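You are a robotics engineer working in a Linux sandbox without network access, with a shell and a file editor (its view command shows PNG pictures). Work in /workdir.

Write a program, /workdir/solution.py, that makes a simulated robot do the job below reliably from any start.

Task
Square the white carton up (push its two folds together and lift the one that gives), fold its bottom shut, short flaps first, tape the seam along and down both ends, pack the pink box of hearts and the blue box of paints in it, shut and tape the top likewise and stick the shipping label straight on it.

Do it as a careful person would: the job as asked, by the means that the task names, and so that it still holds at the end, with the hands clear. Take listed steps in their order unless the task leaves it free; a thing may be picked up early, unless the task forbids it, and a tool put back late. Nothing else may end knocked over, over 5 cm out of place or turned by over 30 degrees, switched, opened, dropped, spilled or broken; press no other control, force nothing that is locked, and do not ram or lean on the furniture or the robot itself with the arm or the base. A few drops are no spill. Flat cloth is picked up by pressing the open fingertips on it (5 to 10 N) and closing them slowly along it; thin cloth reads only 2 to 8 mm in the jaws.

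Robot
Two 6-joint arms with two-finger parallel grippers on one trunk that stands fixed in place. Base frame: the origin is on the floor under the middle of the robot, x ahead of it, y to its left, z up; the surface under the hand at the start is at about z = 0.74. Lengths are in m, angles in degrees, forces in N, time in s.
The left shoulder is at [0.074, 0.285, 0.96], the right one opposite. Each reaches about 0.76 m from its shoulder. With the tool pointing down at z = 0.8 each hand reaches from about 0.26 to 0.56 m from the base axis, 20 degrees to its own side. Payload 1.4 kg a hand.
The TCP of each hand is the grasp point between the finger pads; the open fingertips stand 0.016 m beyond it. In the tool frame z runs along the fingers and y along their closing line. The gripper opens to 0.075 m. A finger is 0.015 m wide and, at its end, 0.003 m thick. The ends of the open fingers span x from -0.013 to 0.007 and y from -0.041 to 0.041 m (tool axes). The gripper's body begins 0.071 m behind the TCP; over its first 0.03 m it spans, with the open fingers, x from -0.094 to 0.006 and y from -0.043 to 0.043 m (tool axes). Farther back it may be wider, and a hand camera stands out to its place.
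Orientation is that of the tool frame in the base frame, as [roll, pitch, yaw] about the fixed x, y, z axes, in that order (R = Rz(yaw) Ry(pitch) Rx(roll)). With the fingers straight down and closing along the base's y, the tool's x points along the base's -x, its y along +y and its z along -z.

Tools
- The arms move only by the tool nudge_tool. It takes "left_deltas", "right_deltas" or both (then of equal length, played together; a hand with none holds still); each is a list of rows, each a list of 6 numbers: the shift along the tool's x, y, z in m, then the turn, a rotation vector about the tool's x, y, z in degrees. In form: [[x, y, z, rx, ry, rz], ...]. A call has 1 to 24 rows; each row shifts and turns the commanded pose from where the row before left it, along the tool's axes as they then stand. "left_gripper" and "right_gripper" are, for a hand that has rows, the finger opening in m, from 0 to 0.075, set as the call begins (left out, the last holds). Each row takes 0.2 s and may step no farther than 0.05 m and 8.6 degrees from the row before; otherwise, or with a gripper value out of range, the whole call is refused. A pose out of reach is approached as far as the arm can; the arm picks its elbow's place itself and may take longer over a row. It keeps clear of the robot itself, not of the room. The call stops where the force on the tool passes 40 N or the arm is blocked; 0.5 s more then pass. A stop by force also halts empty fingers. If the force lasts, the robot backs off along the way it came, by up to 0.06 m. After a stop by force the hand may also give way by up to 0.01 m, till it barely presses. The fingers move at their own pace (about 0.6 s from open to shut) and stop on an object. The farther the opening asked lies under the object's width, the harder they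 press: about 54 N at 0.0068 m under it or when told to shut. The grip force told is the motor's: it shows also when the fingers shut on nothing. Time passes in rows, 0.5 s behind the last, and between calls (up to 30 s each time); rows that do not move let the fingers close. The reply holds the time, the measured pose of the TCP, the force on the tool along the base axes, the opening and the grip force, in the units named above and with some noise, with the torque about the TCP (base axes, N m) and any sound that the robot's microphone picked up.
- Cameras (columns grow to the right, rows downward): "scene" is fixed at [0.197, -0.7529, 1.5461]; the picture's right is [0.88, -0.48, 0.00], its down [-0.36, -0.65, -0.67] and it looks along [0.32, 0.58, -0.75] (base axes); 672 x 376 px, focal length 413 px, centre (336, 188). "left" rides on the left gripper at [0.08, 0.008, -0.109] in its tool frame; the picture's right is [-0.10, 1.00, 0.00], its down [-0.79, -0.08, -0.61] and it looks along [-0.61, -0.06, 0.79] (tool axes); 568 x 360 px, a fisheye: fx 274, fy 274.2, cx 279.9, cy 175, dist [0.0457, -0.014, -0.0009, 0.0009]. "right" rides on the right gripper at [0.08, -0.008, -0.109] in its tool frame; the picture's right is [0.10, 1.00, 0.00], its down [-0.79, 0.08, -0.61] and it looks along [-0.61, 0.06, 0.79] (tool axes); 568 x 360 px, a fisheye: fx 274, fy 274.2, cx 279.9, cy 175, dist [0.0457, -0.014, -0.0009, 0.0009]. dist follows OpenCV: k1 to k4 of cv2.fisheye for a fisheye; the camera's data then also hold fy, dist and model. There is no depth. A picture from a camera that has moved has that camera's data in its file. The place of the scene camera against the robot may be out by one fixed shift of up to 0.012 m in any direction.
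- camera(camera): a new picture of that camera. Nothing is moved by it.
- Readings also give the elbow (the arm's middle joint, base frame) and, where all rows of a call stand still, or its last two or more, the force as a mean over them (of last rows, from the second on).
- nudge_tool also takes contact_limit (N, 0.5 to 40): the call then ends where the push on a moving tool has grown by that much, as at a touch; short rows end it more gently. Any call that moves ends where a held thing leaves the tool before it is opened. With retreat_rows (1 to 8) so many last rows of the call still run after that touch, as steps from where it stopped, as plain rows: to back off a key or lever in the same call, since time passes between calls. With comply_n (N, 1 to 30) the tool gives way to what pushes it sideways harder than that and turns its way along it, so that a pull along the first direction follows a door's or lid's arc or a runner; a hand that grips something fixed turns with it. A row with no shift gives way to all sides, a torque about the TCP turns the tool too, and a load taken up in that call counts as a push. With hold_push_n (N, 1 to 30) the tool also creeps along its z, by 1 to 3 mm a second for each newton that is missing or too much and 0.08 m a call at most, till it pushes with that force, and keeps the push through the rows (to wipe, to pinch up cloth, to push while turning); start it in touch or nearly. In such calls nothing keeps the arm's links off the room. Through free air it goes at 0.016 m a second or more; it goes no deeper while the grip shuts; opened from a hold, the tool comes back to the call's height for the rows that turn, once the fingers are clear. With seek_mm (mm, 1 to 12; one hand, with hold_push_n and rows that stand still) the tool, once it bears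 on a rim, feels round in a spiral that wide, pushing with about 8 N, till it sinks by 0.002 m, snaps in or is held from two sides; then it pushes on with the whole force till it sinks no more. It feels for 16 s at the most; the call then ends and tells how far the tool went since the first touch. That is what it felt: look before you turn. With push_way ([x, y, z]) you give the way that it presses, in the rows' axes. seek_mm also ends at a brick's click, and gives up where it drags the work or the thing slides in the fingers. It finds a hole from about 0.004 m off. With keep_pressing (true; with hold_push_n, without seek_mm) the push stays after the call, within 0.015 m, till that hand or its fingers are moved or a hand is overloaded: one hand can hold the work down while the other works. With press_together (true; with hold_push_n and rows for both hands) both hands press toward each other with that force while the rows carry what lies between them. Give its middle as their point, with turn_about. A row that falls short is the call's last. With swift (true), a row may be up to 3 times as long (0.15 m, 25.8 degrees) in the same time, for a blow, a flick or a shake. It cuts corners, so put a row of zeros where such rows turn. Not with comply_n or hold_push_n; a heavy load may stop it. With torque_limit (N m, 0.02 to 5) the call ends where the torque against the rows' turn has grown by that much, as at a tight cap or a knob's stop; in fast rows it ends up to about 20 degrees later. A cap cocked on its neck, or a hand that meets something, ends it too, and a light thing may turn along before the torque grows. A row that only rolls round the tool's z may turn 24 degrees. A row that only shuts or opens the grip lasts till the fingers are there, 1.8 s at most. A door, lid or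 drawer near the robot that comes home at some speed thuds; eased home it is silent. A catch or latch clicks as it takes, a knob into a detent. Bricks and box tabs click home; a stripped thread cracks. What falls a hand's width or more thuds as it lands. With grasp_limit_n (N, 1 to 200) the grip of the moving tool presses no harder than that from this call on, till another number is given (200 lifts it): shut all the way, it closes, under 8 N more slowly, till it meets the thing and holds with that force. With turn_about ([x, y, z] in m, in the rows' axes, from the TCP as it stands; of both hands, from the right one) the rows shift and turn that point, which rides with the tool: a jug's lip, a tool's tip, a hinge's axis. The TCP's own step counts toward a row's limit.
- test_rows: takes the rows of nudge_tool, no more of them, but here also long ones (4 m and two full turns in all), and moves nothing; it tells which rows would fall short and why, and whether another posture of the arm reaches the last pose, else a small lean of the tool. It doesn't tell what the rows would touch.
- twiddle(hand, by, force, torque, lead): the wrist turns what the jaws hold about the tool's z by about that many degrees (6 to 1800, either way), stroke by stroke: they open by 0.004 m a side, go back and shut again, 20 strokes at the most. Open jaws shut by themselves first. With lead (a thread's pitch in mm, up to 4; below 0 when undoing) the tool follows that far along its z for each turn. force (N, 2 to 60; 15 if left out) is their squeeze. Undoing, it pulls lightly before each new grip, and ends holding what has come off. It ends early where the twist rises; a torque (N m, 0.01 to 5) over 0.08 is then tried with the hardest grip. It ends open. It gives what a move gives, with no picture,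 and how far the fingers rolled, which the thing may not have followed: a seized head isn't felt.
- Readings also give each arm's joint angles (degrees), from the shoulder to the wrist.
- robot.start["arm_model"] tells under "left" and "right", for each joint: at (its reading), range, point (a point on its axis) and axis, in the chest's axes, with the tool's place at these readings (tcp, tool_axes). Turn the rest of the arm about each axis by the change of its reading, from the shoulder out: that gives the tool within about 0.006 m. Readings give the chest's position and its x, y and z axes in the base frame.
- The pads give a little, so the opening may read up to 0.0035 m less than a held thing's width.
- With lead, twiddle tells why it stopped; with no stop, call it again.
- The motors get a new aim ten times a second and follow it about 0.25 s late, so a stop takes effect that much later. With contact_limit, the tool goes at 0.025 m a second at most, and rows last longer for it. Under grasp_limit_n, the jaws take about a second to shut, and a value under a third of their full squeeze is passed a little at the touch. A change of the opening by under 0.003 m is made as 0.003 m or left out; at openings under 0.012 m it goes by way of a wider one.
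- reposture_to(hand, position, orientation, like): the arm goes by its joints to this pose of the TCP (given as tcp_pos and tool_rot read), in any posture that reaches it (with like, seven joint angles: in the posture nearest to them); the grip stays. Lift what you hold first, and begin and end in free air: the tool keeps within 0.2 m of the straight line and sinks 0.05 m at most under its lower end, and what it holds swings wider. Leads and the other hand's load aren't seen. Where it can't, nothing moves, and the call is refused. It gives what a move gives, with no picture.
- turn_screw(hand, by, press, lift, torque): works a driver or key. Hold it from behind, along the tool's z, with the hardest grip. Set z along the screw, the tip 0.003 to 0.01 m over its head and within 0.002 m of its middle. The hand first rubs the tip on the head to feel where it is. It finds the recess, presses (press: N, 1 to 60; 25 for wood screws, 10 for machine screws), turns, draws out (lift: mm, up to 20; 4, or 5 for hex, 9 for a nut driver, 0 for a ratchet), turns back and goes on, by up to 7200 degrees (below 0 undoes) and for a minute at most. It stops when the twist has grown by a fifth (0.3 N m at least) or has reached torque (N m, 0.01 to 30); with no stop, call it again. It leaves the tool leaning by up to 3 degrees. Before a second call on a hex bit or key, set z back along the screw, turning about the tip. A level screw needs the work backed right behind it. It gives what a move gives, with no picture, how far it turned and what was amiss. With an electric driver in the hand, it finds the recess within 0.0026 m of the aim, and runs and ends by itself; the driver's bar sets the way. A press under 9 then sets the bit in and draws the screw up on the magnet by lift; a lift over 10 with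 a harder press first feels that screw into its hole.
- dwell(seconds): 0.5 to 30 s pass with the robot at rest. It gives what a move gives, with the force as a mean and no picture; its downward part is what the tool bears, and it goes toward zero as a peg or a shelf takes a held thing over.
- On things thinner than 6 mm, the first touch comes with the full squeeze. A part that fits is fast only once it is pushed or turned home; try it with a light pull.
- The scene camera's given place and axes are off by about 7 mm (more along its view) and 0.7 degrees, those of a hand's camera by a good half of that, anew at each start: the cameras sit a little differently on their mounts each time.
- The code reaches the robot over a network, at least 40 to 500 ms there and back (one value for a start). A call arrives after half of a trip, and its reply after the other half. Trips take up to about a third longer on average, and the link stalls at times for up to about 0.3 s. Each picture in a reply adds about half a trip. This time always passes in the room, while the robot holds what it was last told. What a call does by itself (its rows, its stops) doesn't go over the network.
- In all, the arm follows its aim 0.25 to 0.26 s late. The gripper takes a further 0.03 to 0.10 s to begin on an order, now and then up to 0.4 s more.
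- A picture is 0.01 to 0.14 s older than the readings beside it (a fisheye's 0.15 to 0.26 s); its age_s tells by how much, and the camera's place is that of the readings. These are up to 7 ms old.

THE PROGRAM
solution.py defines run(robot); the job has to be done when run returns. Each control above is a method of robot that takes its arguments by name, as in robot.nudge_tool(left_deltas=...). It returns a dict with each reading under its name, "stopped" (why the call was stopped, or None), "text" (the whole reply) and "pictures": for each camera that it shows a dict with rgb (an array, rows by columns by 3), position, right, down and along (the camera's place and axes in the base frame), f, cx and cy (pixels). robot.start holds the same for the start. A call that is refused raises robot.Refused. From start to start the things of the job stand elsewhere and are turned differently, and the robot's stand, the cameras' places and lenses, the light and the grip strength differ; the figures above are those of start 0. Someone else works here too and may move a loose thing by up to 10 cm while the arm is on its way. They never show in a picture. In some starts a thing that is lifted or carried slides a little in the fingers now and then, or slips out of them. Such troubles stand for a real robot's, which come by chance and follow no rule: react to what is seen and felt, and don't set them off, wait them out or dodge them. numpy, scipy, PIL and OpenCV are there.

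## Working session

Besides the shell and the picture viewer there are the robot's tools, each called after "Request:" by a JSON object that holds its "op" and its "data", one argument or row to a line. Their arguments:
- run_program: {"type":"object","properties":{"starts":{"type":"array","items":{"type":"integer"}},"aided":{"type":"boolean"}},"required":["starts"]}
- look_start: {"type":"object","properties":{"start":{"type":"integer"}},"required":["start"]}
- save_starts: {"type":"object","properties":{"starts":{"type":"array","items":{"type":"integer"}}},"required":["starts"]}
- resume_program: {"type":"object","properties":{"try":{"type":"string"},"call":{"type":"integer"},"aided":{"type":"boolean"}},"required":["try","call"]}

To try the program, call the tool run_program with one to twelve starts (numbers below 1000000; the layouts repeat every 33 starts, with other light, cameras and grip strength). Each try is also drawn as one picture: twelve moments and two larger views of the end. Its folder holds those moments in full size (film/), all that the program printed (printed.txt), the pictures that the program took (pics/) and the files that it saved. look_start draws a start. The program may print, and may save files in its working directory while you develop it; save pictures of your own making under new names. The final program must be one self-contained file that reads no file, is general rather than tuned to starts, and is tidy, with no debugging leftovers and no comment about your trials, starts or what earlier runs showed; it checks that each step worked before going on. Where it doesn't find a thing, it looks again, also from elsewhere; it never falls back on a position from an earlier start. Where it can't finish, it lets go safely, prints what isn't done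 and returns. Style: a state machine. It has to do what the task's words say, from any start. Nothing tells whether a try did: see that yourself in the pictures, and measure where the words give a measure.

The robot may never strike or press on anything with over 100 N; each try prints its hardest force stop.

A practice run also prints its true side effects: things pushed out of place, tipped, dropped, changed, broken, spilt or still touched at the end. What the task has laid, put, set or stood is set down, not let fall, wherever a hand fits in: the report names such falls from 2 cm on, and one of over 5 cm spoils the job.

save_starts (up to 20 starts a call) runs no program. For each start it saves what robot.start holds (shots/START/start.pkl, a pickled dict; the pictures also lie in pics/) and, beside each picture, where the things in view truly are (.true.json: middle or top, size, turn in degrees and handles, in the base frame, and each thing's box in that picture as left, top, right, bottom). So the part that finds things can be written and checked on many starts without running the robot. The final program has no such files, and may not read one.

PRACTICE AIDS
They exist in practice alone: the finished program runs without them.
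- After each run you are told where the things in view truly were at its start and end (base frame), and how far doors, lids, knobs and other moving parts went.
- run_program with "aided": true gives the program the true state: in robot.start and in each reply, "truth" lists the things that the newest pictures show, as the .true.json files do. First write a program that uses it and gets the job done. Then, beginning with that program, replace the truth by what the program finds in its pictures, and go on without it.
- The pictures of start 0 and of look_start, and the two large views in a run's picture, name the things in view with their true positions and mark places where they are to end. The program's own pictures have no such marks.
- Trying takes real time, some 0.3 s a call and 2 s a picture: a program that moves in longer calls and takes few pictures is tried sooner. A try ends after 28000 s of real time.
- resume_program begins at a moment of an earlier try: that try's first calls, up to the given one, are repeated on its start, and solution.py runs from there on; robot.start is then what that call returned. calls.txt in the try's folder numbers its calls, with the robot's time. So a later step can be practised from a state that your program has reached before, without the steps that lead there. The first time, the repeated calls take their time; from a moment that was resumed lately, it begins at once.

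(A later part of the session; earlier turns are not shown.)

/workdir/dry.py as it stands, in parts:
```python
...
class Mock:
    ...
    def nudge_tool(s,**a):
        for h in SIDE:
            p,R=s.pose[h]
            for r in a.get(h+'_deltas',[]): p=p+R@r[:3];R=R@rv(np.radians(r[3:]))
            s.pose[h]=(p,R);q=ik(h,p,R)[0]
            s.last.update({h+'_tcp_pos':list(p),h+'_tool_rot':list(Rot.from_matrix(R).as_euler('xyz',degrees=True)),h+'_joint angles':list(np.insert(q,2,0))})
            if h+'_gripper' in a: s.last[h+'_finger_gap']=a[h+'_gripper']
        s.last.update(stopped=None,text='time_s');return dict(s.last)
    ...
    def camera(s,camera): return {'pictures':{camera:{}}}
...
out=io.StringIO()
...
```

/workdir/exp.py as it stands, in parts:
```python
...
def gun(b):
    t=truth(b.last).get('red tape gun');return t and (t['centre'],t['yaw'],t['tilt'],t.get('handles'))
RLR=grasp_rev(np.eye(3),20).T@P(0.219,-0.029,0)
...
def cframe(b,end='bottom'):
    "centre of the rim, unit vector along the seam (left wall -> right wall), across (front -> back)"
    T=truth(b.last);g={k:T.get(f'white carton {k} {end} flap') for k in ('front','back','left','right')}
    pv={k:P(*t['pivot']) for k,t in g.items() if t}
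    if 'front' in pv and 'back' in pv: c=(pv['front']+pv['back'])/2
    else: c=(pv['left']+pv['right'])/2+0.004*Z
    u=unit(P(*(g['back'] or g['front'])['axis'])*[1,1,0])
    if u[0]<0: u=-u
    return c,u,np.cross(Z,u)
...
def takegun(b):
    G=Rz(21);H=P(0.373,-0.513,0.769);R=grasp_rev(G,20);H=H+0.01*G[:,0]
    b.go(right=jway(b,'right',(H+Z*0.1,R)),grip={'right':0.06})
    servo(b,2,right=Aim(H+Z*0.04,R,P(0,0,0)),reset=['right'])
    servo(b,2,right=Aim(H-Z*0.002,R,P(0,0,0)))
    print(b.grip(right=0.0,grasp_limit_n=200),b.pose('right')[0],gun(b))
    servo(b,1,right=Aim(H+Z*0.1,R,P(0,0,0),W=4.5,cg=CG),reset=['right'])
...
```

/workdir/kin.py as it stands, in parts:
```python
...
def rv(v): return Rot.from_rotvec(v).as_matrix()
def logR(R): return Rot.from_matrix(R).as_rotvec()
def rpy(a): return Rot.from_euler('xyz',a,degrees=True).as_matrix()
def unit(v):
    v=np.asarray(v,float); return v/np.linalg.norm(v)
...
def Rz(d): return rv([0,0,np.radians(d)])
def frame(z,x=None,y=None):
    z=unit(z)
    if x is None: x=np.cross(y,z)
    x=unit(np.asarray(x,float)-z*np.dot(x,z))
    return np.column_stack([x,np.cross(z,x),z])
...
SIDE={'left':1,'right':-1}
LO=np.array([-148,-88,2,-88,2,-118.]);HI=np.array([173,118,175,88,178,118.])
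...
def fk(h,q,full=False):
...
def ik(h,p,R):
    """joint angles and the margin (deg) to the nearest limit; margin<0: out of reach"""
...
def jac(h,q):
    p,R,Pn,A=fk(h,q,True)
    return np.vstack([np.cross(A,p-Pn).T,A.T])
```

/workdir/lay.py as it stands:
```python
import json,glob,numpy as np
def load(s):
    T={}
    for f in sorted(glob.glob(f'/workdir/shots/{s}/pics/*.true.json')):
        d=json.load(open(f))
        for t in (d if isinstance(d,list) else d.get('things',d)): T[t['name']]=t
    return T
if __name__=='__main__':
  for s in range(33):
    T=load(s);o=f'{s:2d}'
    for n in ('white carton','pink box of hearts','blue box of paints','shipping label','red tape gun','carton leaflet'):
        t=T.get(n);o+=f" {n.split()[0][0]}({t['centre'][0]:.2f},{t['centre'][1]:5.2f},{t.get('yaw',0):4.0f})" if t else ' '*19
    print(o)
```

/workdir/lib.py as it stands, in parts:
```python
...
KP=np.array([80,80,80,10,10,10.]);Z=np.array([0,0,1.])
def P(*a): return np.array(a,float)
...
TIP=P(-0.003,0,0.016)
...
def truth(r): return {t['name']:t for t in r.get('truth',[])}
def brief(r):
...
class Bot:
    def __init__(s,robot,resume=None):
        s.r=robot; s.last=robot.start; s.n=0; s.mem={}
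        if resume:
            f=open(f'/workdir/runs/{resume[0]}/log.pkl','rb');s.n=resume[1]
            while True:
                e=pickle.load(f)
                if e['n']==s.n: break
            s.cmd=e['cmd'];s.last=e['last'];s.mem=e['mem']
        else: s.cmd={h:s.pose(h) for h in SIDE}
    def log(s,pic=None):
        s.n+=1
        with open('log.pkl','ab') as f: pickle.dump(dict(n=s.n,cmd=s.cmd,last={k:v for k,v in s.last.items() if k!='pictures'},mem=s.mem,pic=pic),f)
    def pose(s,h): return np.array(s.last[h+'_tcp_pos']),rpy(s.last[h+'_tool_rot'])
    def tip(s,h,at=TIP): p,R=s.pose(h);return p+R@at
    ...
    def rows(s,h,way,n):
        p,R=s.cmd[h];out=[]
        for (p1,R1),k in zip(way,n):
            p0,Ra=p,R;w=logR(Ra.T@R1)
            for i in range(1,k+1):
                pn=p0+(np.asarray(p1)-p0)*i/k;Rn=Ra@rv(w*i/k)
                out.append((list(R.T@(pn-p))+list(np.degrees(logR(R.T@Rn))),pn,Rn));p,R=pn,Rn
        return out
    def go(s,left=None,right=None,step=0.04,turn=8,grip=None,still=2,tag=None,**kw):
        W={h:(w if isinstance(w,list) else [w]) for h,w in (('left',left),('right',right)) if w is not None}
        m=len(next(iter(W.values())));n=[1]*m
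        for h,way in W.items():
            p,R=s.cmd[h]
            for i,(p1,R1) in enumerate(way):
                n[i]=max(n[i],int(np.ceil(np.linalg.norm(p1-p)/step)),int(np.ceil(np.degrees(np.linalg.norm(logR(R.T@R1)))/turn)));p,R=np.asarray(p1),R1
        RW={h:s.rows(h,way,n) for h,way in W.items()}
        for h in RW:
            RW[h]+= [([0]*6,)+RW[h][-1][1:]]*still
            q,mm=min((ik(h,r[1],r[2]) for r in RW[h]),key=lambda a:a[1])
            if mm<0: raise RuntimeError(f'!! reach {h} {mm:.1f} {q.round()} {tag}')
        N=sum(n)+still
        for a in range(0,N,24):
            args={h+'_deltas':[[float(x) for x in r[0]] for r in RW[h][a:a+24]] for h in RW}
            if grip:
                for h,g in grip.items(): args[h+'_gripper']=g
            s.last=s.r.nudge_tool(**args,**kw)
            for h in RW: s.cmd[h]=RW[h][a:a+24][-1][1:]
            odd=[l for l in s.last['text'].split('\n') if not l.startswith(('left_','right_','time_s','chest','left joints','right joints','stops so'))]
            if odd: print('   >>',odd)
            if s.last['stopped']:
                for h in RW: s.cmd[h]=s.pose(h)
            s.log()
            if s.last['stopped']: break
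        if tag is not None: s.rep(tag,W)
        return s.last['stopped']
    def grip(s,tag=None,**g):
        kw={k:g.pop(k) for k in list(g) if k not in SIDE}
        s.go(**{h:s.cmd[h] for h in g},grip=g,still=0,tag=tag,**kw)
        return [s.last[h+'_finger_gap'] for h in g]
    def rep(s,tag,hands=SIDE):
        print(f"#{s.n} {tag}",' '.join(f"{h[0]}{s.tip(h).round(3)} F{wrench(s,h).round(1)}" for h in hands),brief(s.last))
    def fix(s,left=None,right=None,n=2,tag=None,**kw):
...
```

```bash
cd /workdir
cat > ctl.py <<'E'
from lib import *
from dataclasses import dataclass, field, replace
DRY=bool(os.environ.get('DRY'))
O3=np.zeros(3)
FRICTION=np.array([0.3,0.7,1.0,0.9,0.55,0.58])
BIAS_CAP=np.array([3,4.5,4,14,12,12.])
def azim(v): return np.degrees(np.arctan2(v[1],v[0]))
@dataclass
class Aim:
    """The tool point `at` is to be at p, with the tool turned R, pushing with F; it yields along `soft`."""
    p: np.ndarray
    R: np.ndarray
    at: np.ndarray=field(default_factory=lambda: TIP)
    F: np.ndarray=field(default_factory=lambda: O3)
    soft: tuple=()
    def tcp(s): return s.p-s.R@s.at
    def but(s,**k): return replace(s,**k)
    def by(s,d): return replace(s,p=s.p+d)
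    def back(s,d): return s.by(-d*s.R[:,2])
class Arm:
    def __init__(s,name):
        s.name=name;s.friction=FRICTION.copy();s.bias=np.zeros(6);s.sense=np.zeros(6);s.weight=0;s.cg=O3;s.aim=None;s.cmd=None
    def read(s,r):
        s.p=np.array(r[s.name+'_tcp_pos']);s.R=rpy(r[s.name+'_tool_rot']);s.q=ik(s.name,s.p,s.R)[0];s.gap=r[s.name+'_finger_gap']
        if s.cmd is None: s.cmd=(s.p,s.R);s.aim=s.here()
    def point(s,at=TIP): return s.p+s.R@at
    def here(s,at=TIP): return Aim(s.point(at),s.R,at)
    def joints(s,a): return ik(s.name,a.tcp(),a.R)[0]
    def yielded(s,a,lead=0.0):
        for n in a.soft: a=a.by(n*((s.point(a.at)-a.p)@n+lead*np.sign(a.F@n)))
        return a
    def sag(s,q,a):
        w=np.r_[a.F+s.weight*Z,np.cross(a.R@a.at,a.F)+np.cross(a.R@s.cg,s.weight*Z)]
        return np.degrees(jac(s.name,q).T@w/KP)
    def push(s,at=None):
        at=s.aim.at if at is None else at
        tau=KP*np.radians(ik(s.name,*s.cmd)[0]-s.q-s.friction*s.sense-s.sag(s.q,s.here()));J=jac(s.name,s.q)
        Jp=J[:3]+np.cross(J[3:].T,s.R@at).T;w=1/np.array([0.4,1.0,1.2,0.15,0.1,0.1])
        return np.linalg.lstsq(Jp.T*w[:,None],tau*w,rcond=None)[0]
    def between(s,a,b,t,by_joints):
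        if by_joints:
            p,R=fk(s.name,s.joints(a)*(1-t)+s.joints(b)*t);p=p+R@b.at
        else:
            p=(a.tcp()+a.R@b.at)*(1-t)+b.p*t;R=a.R@rv(t*logR(a.R.T@b.R))
        return Aim(p,R,b.at,a.F*(1-t)+b.F*t)
    def commands(s,aims):
        q_now=s.q.copy();s.sense=np.zeros(6);out=[]
        for a in aims:
            q,margin=ik(s.name,a.tcp(),a.R)
            if margin<0: raise RuntimeError(f'!! reach {s.name} {margin:.1f} {q.round()} {a.p.round(3)}')
            moves=np.abs(q-q_now)>0.12
            s.sense=np.where(moves,np.sign(q-q_now),s.sense);q_now=np.where(moves,q,q_now)
            out.append(np.clip(q+s.sag(q,a)+s.bias+s.friction*s.sense,LO+0.5,HI-0.5))
        return out
class Rig:
    def __init__(s,robot,resume=None):
        s.r=robot;s.last=robot.start;s.n=0;s.mem={};s.arms={h:Arm(h) for h in SIDE};s.heard=[]
        if resume:
            f=open(f'/workdir/runs/{resume[0]}/log.pkl','rb');s.n=resume[1]
            while (e:=pickle.load(f))['n']!=s.n: pass
            s.last=e['last'];s.mem=e['mem']
            if 'arms' in e: s.arms=e['arms']
            else:
                for h,a in s.arms.items(): a.read(s.last);a.cmd=e['cmd'][h];a.bias=ik(h,*a.cmd)[0]-a.q
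        for a in s.arms.values(): a.read(s.last)
        s.left,s.right=s.arms['left'],s.arms['right']
    def log(s,pic=None):
        s.n+=1
        with open('log.pkl','ab') as f: pickle.dump(dict(n=s.n,arms=s.arms,last={k:v for k,v in s.last.items() if k!='pictures'},mem=s.mem,pic=pic),f)
    def send(s,poses,grip,**kw):
        count=len(next(iter(poses.values())))
        for k in range(0,count,24):
            args={h+'_gripper':g for h,g in (grip or {}).items()}
            for h,way in poses.items():
                p,R=s.arms[h].cmd;rows=[]
                for p1,R1 in way[k:k+24]:
                    rows.append([*map(float,R.T@(p1-p)),*map(float,np.degrees(logR(R.T@R1)))]);p,R=p1,R1
                args[h+'_deltas']=rows;s.arms[h].cmd=(p,R)
            s.last=s.r.nudge_tool(**args,**kw)
            for a in s.arms.values(): a.read(s.last)
            odd=[l for l in s.last['text'].split('\n') if not l.startswith(('left_','right_','time_s','chest','left joints','right joints','stops so'))]
            if odd: print('   >>',odd)
            s.heard+=[l[7:] for l in odd if l.startswith('heard')]
            if s.last['stopped']:
                for h in poses: a=s.arms[h];a.cmd=(a.p,a.R);a.aim=a.here();a.bias[:]=0
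                s.log();return s.last['stopped']
            if k+24<count: s.log()
    def move(s,n=1,gain=0.7,step=0.03,turn=6,still=2,free=False,by_joints=False,grip=None,tag=None,left=None,right=None,**kw):
        ways={h:w if isinstance(w,list) else [w] for h,w in (('left',left),('right',right)) if w is not None}
        legs=max(map(len,ways.values()))
        for i in range(n):
            paths={h:[] for h in ways};prev={h:s.arms[h].yielded(s.arms[h].aim) for h in ways}
            for k in (range(legs) if i==0 else [legs-1]):
                nxt={h:s.arms[h].yielded(w[min(k,len(w)-1)],0.002) for h,w in ways.items()};m=1
                for h in ways:
                    a,b=prev[h],nxt[h];ang=np.degrees(np.linalg.norm(logR(a.R.T@b.R)))
                    if by_joints: ang=max(ang,np.abs(s.arms[h].joints(a)-s.arms[h].joints(b)).max())
                    m=max(m,int(np.ceil(np.linalg.norm(b.tcp()-a.tcp())/step)),int(np.ceil(ang/turn)))
                for h in ways: paths[h]+=[s.arms[h].between(prev[h],nxt[h],j/m,by_joints) for j in range(1,m+1)]
                prev=nxt
            for h in ways:
                s.arms[h].aim=ways[h][-1];s.arms[h].was=s.arms[h].q
                if free: s.arms[h].bias[:]=0
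            Q={h:[ik(h,*s.arms[h].cmd)[0]]+s.arms[h].commands(paths[h]) for h in ways};poses={h:[] for h in ways}
            for k in range(1,len(next(iter(Q.values())))):
                m=1
                for h in ways:
                    (p0,R0_),(p1,R1)=fk(h,Q[h][k-1]),fk(h,Q[h][k])
                    m=max(m,int(np.ceil(np.linalg.norm(p1-p0)/0.046)),int(np.ceil(np.degrees(np.linalg.norm(logR(R0_.T@R1)))/8)))
                for h in ways: poses[h]+=[fk(h,Q[h][k-1]+(Q[h][k]-Q[h][k-1])*j/m) for j in range(1,m+1)]
            for h in ways: poses[h]+=poses[h][-1:]*still
            stopped=s.send(poses,grip,**kw)
            if stopped: break
            for h in ways:
                a=s.arms[h];err=a.joints(a.yielded(a.aim))-a.q
                if free and not a.weight and still>=3:
                    a.friction=np.clip(a.friction+0.25*np.clip(err*a.sense,-0.6,0.6)*(np.abs(a.q-a.was)>1.5),0.4*FRICTION,1.8*FRICTION)
                if not free: a.bias=np.clip(a.bias+gain*err,-BIAS_CAP,BIAS_CAP)
            s.log()
        if tag is not None: s.rep(tag,ways)
        return stopped
    def travel(s,**k): return s.move(**{**dict(free=True,by_joints=True,step=0.045,turn=8,still=3),**k})
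    def grip(s,tag=None,limit=None,**g):
        s.send({h:[s.arms[h].cmd] for h in g},g,**({'grasp_limit_n':limit} if limit else {}));s.log()
        if tag: s.rep(tag,g)
        return [s.arms[h].gap for h in g]
    def rep(s,tag,hands=SIDE):
        o=[]
        for h in hands:
            a=s.arms[h];A=a.aim
            o.append(f"{h[0]} e{((a.point(A.at)-A.p)*1000).round().astype(int).tolist()} {np.degrees(np.linalg.norm(logR(A.R.T@a.R))):.0f}d F{a.push().round().astype(int).tolist()}".replace(', ',' '))
        print(f"#{s.n} {tag}",' '.join(o),brief(s.last))
    def dwell(s,t):
        s.last=s.r.dwell(seconds=t)
        for a in s.arms.values(): a.read(s.last)
        s.log()
    def snap(s,*cams):
        for cam in cams:
            r=s.r.camera(camera=cam);pic=r['pictures'][cam]
            if 'truth' in r: s.last=dict(s.last,truth=r['truth'])
            s.log(dict({k:v for k,v in pic.items() if k!='rgb'},cam=cam))
        return pic
def grasp_rev(G,al=20):
    a=np.radians(al);gx,gz=G[:,0],G[:,2]
    return frame(-gz*np.cos(a)+gx*np.sin(a),x=gx*np.cos(a)+gz*np.sin(a))
def gunframe(d,gam):
    g=np.radians(gam);gx=-Z*np.cos(g)-d*np.sin(g);gy=-d*np.cos(g)+Z*np.sin(g)
    return np.column_stack([gx,gy,np.cross(gx,gy)])
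RLR=grasp_rev(np.eye(3)).T@P(0.219,-0.029,0)
def gaim(p,d,gam,F=O3,soft=()): return Aim(p,grasp_rev(gunframe(d,gam)),RLR,np.asarray(F,float),soft)
def gun(b):
    t=truth(b.last).get('red tape gun');return t and (t['centre'],t['yaw'],t['tilt'],t.get('handles'))
def cframe(b,end='bottom',default=None):
    if DRY: return default[0],Rz(default[1])[:,0],Rz(default[1])[:,1]
    T=truth(b.last);g={k:T.get(f'white carton {k} {end} flap') for k in ('front','back','left','right')}
    pv={k:P(*t['pivot']) for k,t in g.items() if t}
    c=(pv['front']+pv['back'])/2 if 'front' in pv and 'back' in pv else (pv['left']+pv['right'])/2+0.004*Z
    u=unit(P(*(g['back'] or g['front'])['axis'])*[1,1,0])
    if u[0]-u[1]<0: u=-u
    return c,u,np.cross(Z,u)
E
cat > solution.py <<'E'
import sys; sys.path.insert(0,'/workdir')
from ctl import *
def run(robot):
    b=Rig(robot,('041_start18',126));r=b.right
    r.weight=4.5;r.cg=RLR*0.45;r.bias[:]=0;r.aim=r.here(RLR)
    c=P(0.394,-0.058,0.914);u=Rz(-87)[:,0];v=np.cross(Z,u);d=-u
    A=lambda a,z,g,F=O3,soft=(): gaim(c+u*a+Z*z,d,g,F,soft)
    for a,z in ((0.15,-0.02),(0.14,-0.06),(0.13,-0.03),(0.125,-0.05)): b.move(2,right=A(a,z,-15),tag=(a,z));print('    ',r.bias.round(1))
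    b.move(right=A(0.115,-0.05,-15,d*4),gain=0.3,tag='touch')
    for z in (-0.035,-0.02,-0.005):
        b.move(right=A(0.115,z,-15,d*4,[u]),gain=0.5,tag=z)
    b.snap('scene')
    for a,z in ((0.115,0.006),(0.109,0.014),(0.098,0.016)): b.move(right=A(a,z,-15,d*3),gain=0.5,tag=(a,z))
    b.snap('scene')
    b.move(right=A(0.085,0.014,-12,d*2-Z*5),gain=0.5,tag='on')
    for a in (0.065,0.045,0.025): b.move(right=A(a,0.014,-10,d*2-Z*7,[Z]),gain=0.5,tag=a)
    b.snap('left','right','scene')
E
python3 dry.py 2>&1 | tail -3
```

```text
        ~~~~~~^^^
TypeError: 'NoneType' object is not subscriptable
```

```bash
cd /workdir && ls && cat ctl.py && cat dry.py && cat solution.py
```

```text
__pycache__
cam.py
ctl.py
dry.py
exp.py
fr.pkl
geo.py
kin.py
lay.py
lib.py
lp
mont.py
pics
pr
reach.py
runs
shots
solution.py
start0
t1.py
v
from lib import *
from dataclasses import dataclass, field, replace
DRY=bool(os.environ.get('DRY'))
O3=np.zeros(3)
FRICTION=np.array([0.3,0.7,1.0,0.9,0.55,0.58])
BIAS_CAP=np.array([3,4.5,4,14,12,12.])
def azim(v): return np.degrees(np.arctan2(v[1],v[0]))
@dataclass
class Aim:
    """The tool point `at` is to be at p, with the tool turned R, pushing with F; it yields along `soft`."""
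    p: np.ndarray
    R: np.ndarray
    at: np.ndarray=field(default_factory=lambda: TIP)
    F: np.ndarray=field(default_factory=lambda: O3)
    soft: tuple=()
    def tcp(s): return s.p-s.R@s.at
    def but(s,**k): return replace(s,**k)
    def by(s,d): return replace(s,p=s.p+d)
    def back(s,d): return s.by(-d*s.R[:,2])
class Arm:
    def __init__(s,name):
        s.name=name;s.friction=FRICTION.copy();s.bias=np.zeros(6);s.sense=np.zeros(6);s.weight=0;s.cg=O3;s.aim=None;s.cmd=None
    def read(s,r):
        s.p=np.array(r[s.name+'_tcp_pos']);s.R=rpy(r[s.name+'_tool_rot']);s.q=ik(s.name,s.p,s.R)[0];s.gap=r[s.name+'_finger_gap']
        if s.cmd is None: s.cmd=(s.p,s.R);s.aim=s.here()
    def point(s,at=TIP): return s.p+s.R@at
    def here(s,at=TIP): return Aim(s.point(at),s.R,at)
    def joints(s,a): return ik(s.name,a.tcp(),a.R)[0]
    def yielded(s,a,lead=0.0):
        for n in a.soft: a=a.by(n*((s.point(a.at)-a.p)@n+lead*np.sign(a.F@n)))
        return a
    def sag(s,q,a):
        w=np.r_[a.F+s.weight*Z,np.cross(a.R@a.at,a.F)+np.cross(a.R@s.cg,s.weight*Z)]
        return np.degrees(jac(s.name,q).T@w/KP)
    def push(s,at=None):
        at=s.aim.at if at is None else at
        tau=KP*np.radians(ik(s.name,*s.cmd)[0]-s.q-s.friction*s.sense-s.sag(s.q,s.here()));J=jac(s.name,s.q)
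        Jp=J[:3]+np.cross(J[3:].T,s.R@at).T;w=1/np.array([0.4,1.0,1.2,0.15,0.1,0.1])
        return np.linalg.lstsq(Jp.T*w[:,None],tau*w,rcond=None)[0]
    def between(s,a,b,t,by_joints):
        if by_joints:
            p,R=fk(s.name,s.joints(a)*(1-t)+s.joints(b)*t);p=p+R@b.at
        else:
            p=(a.tcp()+a.R@b.at)*(1-t)+b.p*t;R=a.R@rv(t*logR(a.R.T@b.R))
        return Aim(p,R,b.at,a.F*(1-t)+b.F*t)
    def commands(s,aims):
        q_now=s.q.copy();s.sense=np.zeros(6);out=[]
        for a in aims:
            q,margin=ik(s.name,a.tcp(),a.R)
            if margin<0: raise RuntimeError(f'!! reach {s.name} {margin:.1f} {q.round()} {a.p.round(3)}')
            moves=np.abs(q-q_now)>0.12
            s.sense=np.where(moves,np.sign(q-q_now),s.sense);q_now=np.where(moves,q,q_now)
            out.append(np.clip(q+s.sag(q,a)+s.bias+s.friction*s.sense,LO+0.5,HI-0.5))
        return out
class Rig:
    def __init__(s,robot,resume=None):
        s.r=robot;s.last=robot.start;s.n=0;s.mem={};s.arms={h:Arm(h) for h in SIDE};s.heard=[]
        if resume:
            f=open(f'/workdir/runs/{resume[0]}/log.pkl','rb');s.n=resume[1]
            while (e:=pickle.load(f))['n']!=s.n: pass
            s.last=e['last'];s.mem=e['mem']
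            if 'arms' in e: s.arms=e['arms']
            else:
                for h,a in s.arms.items(): a.read(s.last);a.cmd=e['cmd'][h];a.bias=ik(h,*a.cmd)[0]-a.q
        for a in s.arms.values(): a.read(s.last)
        s.left,s.right=s.arms['left'],s.arms['right']
    def log(s,pic=None):
        s.n+=1
        with open('log.pkl','ab') as f: pickle.dump(dict(n=s.n,arms=s.arms,last={k:v for k,v in s.last.items() if k!='pictures'},mem=s.mem,pic=pic),f)
    def send(s,poses,grip,**kw):
        count=len(next(iter(poses.values())))
        for k in range(0,count,24):
            args={h+'_gripper':g for h,g in (grip or {}).items()}
            for h,way in poses.items():
                p,R=s.arms[h].cmd;rows=[]
                for p1,R1 in way[k:k+24]:
                    rows.append([*map(float,R.T@(p1-p)),*map(float,np.degrees(logR(R.T@R1)))]);p,R=p1,R1
                args[h+'_deltas']=rows;s.arms[h].cmd=(p,R)
            s.last=s.r.nudge_tool(**args,**kw)
            for a in s.arms.values(): a.read(s.last)
            odd=[l for l in s.last['text'].split('\n') if not l.startswith(('left_','right_','time_s','chest','left joints','right joints','stops so'))]
            if odd: print('   >>',odd)
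            s.heard+=[l[7:] for l in odd if l.startswith('heard')]
            if s.last['stopped']:
                for h in poses: a=s.arms[h];a.cmd=(a.p,a.R);a.aim=a.here();a.bias[:]=0
                s.log();return s.last['stopped']
            if k+24<count: s.log()
    def move(s,n=1,gain=0.7,step=0.03,turn=6,still=2,free=False,by_joints=False,grip=None,tag=None,left=None,right=None,**kw):
        ways={h:w if isinstance(w,list) else [w] for h,w in (('left',left),('right',right)) if w is not None}
        legs=max(map(len,ways.values()))
        for i in range(n):
            paths={h:[] for h in ways};prev={h:s.arms[h].yielded(s.arms[h].aim) for h in ways}
            for k in (range(legs) if i==0 else [legs-1]):
                nxt={h:s.arms[h].yielded(w[min(k,len(w)-1)],0.002) for h,w in ways.items()};m=1
                for h in ways:
                    a,b=prev[h],nxt[h];ang=np.degrees(np.linalg.norm(logR(a.R.T@b.R)))
                    if by_joints: ang=max(ang,np.abs(s.arms[h].joints(a)-s.arms[h].joints(b)).max())
                    m=max(m,int(np.ceil(np.linalg.norm(b.tcp()-a.tcp())/step)),int(np.ceil(ang/turn)))
                for h in ways: paths[h]+=[s.arms[h].between(prev[h],nxt[h],j/m,by_joints) for j in range(1,m+1)]
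                prev=nxt
            for h in ways:
                s.arms[h].aim=ways[h][-1];s.arms[h].was=s.arms[h].q
                if free: s.arms[h].bias[:]=0
            Q={h:[ik(h,*s.arms[h].cmd)[0]]+s.arms[h].commands(paths[h]) for h in ways};poses={h:[] for h in ways}
            for k in range(1,len(next(iter(Q.values())))):
                m=1
                for h in ways:
                    (p0,R0_),(p1,R1)=fk(h,Q[h][k-1]),fk(h,Q[h][k])
                    m=max(m,int(np.ceil(np.linalg.norm(p1-p0)/0.046)),int(np.ceil(np.degrees(np.linalg.norm(logR(R0_.T@R1)))/8)))
                for h in ways: poses[h]+=[fk(h,Q[h][k-1]+(Q[h][k]-Q[h][k-1])*j/m) for j in range(1,m+1)]
            for h in ways: poses[h]+=poses[h][-1:]*still
            stopped=s.send(poses,grip,**kw)
            if stopped: break
            for h in ways:
                a=s.arms[h];err=a.joints(a.yielded(a.aim))-a.q
                if free and not a.weight and still>=3:
                    a.friction=np.clip(a.friction+0.25*np.clip(err*a.sense,-0.6,0.6)*(np.abs(a.q-a.was)>1.5),0.4*FRICTION,1.8*FRICTION)
                if not free: a.bias=np.clip(a.bias+gain*err,-BIAS_CAP,BIAS_CAP)
            s.log()
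        if tag is not None: s.rep(tag,ways)
        return stopped
    def travel(s,**k): return s.move(**{**dict(free=True,by_joints=True,step=0.045,turn=8,still=3),**k})
    def grip(s,tag=None,limit=None,**g):
        s.send({h:[s.arms[h].cmd] for h in g},g,**({'grasp_limit_n':limit} if limit else {}));s.log()
        if tag: s.rep(tag,g)
        return [s.arms[h].gap for h in g]
    def rep(s,tag,hands=SIDE):
        o=[]
        for h in hands:
            a=s.arms[h];A=a.aim
            o.append(f"{h[0]} e{((a.point(A.at)-A.p)*1000).round().astype(int).tolist()} {np.degrees(np.linalg.norm(logR(A.R.T@a.R))):.0f}d F{a.push().round().astype(int).tolist()}".replace(', ',' '))
        print(f"#{s.n} {tag}",' '.join(o),brief(s.last))
    def dwell(s,t):
        s.last=s.r.dwell(seconds=t)
        for a in s.arms.values(): a.read(s.last)
        s.log()
    def snap(s,*cams):
        for cam in cams:
            r=s.r.camera(camera=cam);pic=r['pictures'][cam]
            if 'truth' in r: s.last=dict(s.last,truth=r['truth'])
            s.log(dict({k:v for k,v in pic.items() if k!='rgb'},cam=cam))
        return pic
def grasp_rev(G,al=20):
    a=np.radians(al);gx,gz=G[:,0],G[:,2]
    return frame(-gz*np.cos(a)+gx*np.sin(a),x=gx*np.cos(a)+gz*np.sin(a))
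def gunframe(d,gam):
    g=np.radians(gam);gx=-Z*np.cos(g)-d*np.sin(g);gy=-d*np.cos(g)+Z*np.sin(g)
    return np.column_stack([gx,gy,np.cross(gx,gy)])
RLR=grasp_rev(np.eye(3)).T@P(0.219,-0.029,0)
def gaim(p,d,gam,F=O3,soft=()): return Aim(p,grasp_rev(gunframe(d,gam)),RLR,np.asarray(F,float),soft)
def gun(b):
    t=truth(b.last).get('red tape gun');return t and (t['centre'],t['yaw'],t['tilt'],t.get('handles'))
def cframe(b,end='bottom',default=None):
    if DRY: return default[0],Rz(default[1])[:,0],Rz(default[1])[:,1]
    T=truth(b.last);g={k:T.get(f'white carton {k} {end} flap') for k in ('front','back','left','right')}
    pv={k:P(*t['pivot']) for k,t in g.items() if t}
    c=(pv['front']+pv['back'])/2 if 'front' in pv and 'back' in pv else (pv['left']+pv['right'])/2+0.004*Z
    u=unit(P(*(g['back'] or g['front'])['axis'])*[1,1,0])
    if u[0]-u[1]<0: u=-u
    return c,u,np.cross(Z,u)
"dry run of solution.py on a robot that follows its rows exactly (truth stays as it is)"
import sys,os,pickle,numpy as np,runpy,io,contextlib
sys.path.insert(0,'/workdir')
from kin import *
os.environ['DRY']='1'
import lib
class Mock:
    class Refused(Exception): pass
    def __init__(s,start): s.start=start;s.last=dict(start);s.pose=None
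    def sync(s,b): s.last=dict(b.last);s.pose=dict(b.cmd)
    def nudge_tool(s,**a):
        for h in SIDE:
            p,R=s.pose[h]
            for r in a.get(h+'_deltas',[]): p=p+R@r[:3];R=R@rv(np.radians(r[3:]))
            s.pose[h]=(p,R);q=ik(h,p,R)[0]
            s.last.update({h+'_tcp_pos':list(p),h+'_tool_rot':list(Rot.from_matrix(R).as_euler('xyz',degrees=True)),h+'_joint angles':list(np.insert(q,2,0))})
            if h+'_gripper' in a: s.last[h+'_finger_gap']=a[h+'_gripper']
        s.last.update(stopped=None,text='time_s');return dict(s.last)
    def dwell(s,seconds): return dict(s.last)
    def camera(s,camera): return {'pictures':{camera:{}}}
init=lib.Bot.__init__
def init2(s,robot,*a,**k): init(s,robot,*a,**k);robot.sync(s)
lib.Bot.__init__=init2
lib.Bot.log=lambda s,pic=None: setattr(s,'n',s.n+1)
st=pickle.load(open(f'shots/{sys.argv[1] if len(sys.argv)>1 else 18}/start.pkl','rb'))
from lay import load
st['truth']=list(load(int(sys.argv[1]) if len(sys.argv)>1 else 18).values())
out=io.StringIO()
try:
    with contextlib.redirect_stdout(out): runpy.run_path('solution.py')['run'](Mock(st))
    print('dry ok')
except Exception as e:
    import traceback;print(out.getvalue()[-300:]);print(''.join(traceback.format_exception(e)[-4:]))
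import sys; sys.path.insert(0,'/workdir')
from ctl import *
def run(robot):
    b=Rig(robot,('041_start18',126));r=b.right
    r.weight=4.5;r.cg=RLR*0.45;r.bias[:]=0;r.aim=r.here(RLR)
    c=P(0.394,-0.058,0.914);u=Rz(-87)[:,0];v=np.cross(Z,u);d=-u
    A=lambda a,z,g,F=O3,soft=(): gaim(c+u*a+Z*z,d,g,F,soft)
    for a,z in ((0.15,-0.02),(0.14,-0.06),(0.13,-0.03),(0.125,-0.05)): b.move(2,right=A(a,z,-15),tag=(a,z));print('    ',r.bias.round(1))
    b.move(right=A(0.115,-0.05,-15,d*4),gain=0.3,tag='touch')
    for z in (-0.035,-0.02,-0.005):
        b.move(right=A(0.115,z,-15,d*4,[u]),gain=0.5,tag=z)
    b.snap('scene')
    for a,z in ((0.115,0.006),(0.109,0.014),(0.098,0.016)): b.move(right=A(a,z,-15,d*3),gain=0.5,tag=(a,z))
    b.snap('scene')
    b.move(right=A(0.085,0.014,-12,d*2-Z*5),gain=0.5,tag='on')
    for a in (0.065,0.045,0.025): b.move(right=A(a,0.014,-10,d*2-Z*7,[Z]),gain=0.5,tag=a)
    b.snap('left','right','scene')
```

```bash
cd /workdir && cat kin.py cam.py
```

```text
import numpy as np
from scipy.spatial.transform import Rotation as Rot
def rv(v): return Rot.from_rotvec(v).as_matrix()
def logR(R): return Rot.from_matrix(R).as_rotvec()
def rpy(a): return Rot.from_euler('xyz',a,degrees=True).as_matrix()
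def unit(v):
    v=np.asarray(v,float); return v/np.linalg.norm(v)
def Rx(d): return rv([np.radians(d),0,0])
def Ry(d): return rv([0,np.radians(d),0])
def Rz(d): return rv([0,0,np.radians(d)])
def frame(z,x=None,y=None):
    z=unit(z)
    if x is None: x=np.cross(y,z)
    x=unit(np.asarray(x,float)-z*np.dot(x,z))
    return np.column_stack([x,np.cross(z,x),z])
DOWN=np.diag([-1.,1,-1])
SIDE={'left':1,'right':-1}
LO=np.array([-148,-88,2,-88,2,-118.]);HI=np.array([173,118,175,88,178,118.])
R0=np.array([[0,0,1],[0,1,0],[-1,0,0.]])
def fk(h,q,full=False):
    s=SIDE[h]
    R=Rz(-s*q[0]); o=np.array([0.06,0.3*s,0.96]); P=[o];A=[np.array([0,0,-s*1.])]
    p=o+R@[0.02,0,0]; P.append(p);A.append(R[:,1])
    R=R@Ry(q[1]); p=p+R@[0,0,0.264]; P.append(p);A.append(R[:,1])
    R=R@Ry(q[2]-90); p=p+R@[0.245,0,0.06]; P.append(p);A.append(R[:,1])
    R=R@Ry(q[3]); p=p+R@[0.074,0,0]; P.append(p);A.append(s*R[:,2])
    R=R@Rz(s*(q[4]-90)); P.append(p);A.append(-s*R[:,0])
    R=R@Rx(-s*q[5]); p=p+R@[0.1663,0,-0.044]
    if full: return p,R@R0,np.array(P),np.array(A)
    return p,R@R0
def ik(h,p,R):
    """joint angles and the margin (deg) to the nearest limit; margin<0: out of reach"""
    s=SIDE[h]
    w=np.asarray(p)-R@[0.044,0,0.1663]-[0.06,0.3*s,0.96]
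    a=np.arctan2(w[1],w[0]); r=np.hypot(w[0],w[1])-0.02
    c,sn=np.cos(a),np.sin(a)
    M=np.array([[c,sn,0],[-sn,c,0],[0,0,1]])@R@R0.T
    yaw=np.arcsin(np.clip(M[1,0],-1,1)); pitch=np.arctan2(-M[2,0],M[0,0]); roll=np.arctan2(-M[1,2],M[1,1])
    if pitch<-np.pi/2: pitch+=2*np.pi
    x=r-0.074*np.cos(pitch); z=w[2]+0.074*np.sin(pitch)
    L1,L2=0.264,np.hypot(0.245,0.06); d=np.hypot(x,z)
    ce=(d*d-L1*L1-L2*L2)/(2*L1*L2)
    e=np.arccos(np.clip(ce,-1,1))
    q2=np.arctan2(x,z)-np.arctan2(L2*np.sin(e),L1+L2*np.cos(e))
    q3=e+np.arctan2(0.06,0.245)
    q=np.degrees([-s*a,q2,q3,pitch-q2-q3+np.pi/2,np.pi/2+s*yaw,-s*roll])
    m=min((q-LO).min(),(HI-q).min(),(L1+L2-d)*500)
    return q,m
def jac(h,q):
    p,R,Pn,A=fk(h,q,True)
    return np.vstack([np.cross(A,p-Pn).T,A.T])
import numpy as np,cv2
def axes(pic): return np.array([pic['right'],pic['down'],pic['along']],float)
def project(pic,P):
    c=(np.asarray(P,float)-pic['position'])@axes(pic).T
    if pic.get('model')=='fisheye':
        r=np.hypot(c[...,0],c[...,1])+1e-12; t=np.arctan2(r,c[...,2]); k=pic['dist'];t2=t*t
        s=t*(1+t2*(k[0]+t2*(k[1]+t2*(k[2]+t2*k[3]))))/r
        s=np.where(t<1.5,s,1e3)
        return np.stack([pic['cx']+pic['f']*s*c[...,0],pic['cy']+pic['fy']*s*c[...,1]],-1)
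    z=np.maximum(c[...,2],1e-3)
    return np.stack([pic['cx']+pic['f']*c[...,0]/z,pic['cy']+pic['f']*c[...,1]/z],-1)
def rays(pic,uv):
    uv=np.asarray(uv,float)
    x=(uv[...,0]-pic['cx'])/pic['f'];y=(uv[...,1]-pic['cy'])/pic.get('fy',pic['f'])
    if pic.get('model')=='fisheye':
        d=np.hypot(x,y)+1e-12;t=d.copy();k=pic['dist']
        for _ in range(8):
            t2=t*t;t=d/(1+t2*(k[0]+t2*(k[1]+t2*(k[2]+t2*k[3]))))
        c=np.stack([np.sin(t)*x/d,np.sin(t)*y/d,np.cos(t)],-1)
    else:
        c=np.stack([x,y,np.ones_like(x)],-1);c/=np.linalg.norm(c,axis=-1,keepdims=True)
    return c@axes(pic)
def onz(pic,uv,z):
    d=rays(pic,uv);return pic['position']+d*((z-pic['position'][2])/d[...,2:3])
def topview(pic,z=0.74,x=(0.1,1.0),y=(-0.8,0.6),res=0.004):
    X,Y=np.meshgrid(np.arange(x[1],x[0],-res),np.arange(y[1],y[0],-res),indexing='ij')
    uv=project(pic,np.stack([X,Y,np.full_like(X,z)],-1)).astype(np.float32)
    return cv2.remap(pic['rgb'],uv[...,0],uv[...,1],cv2.INTER_LINEAR)
```

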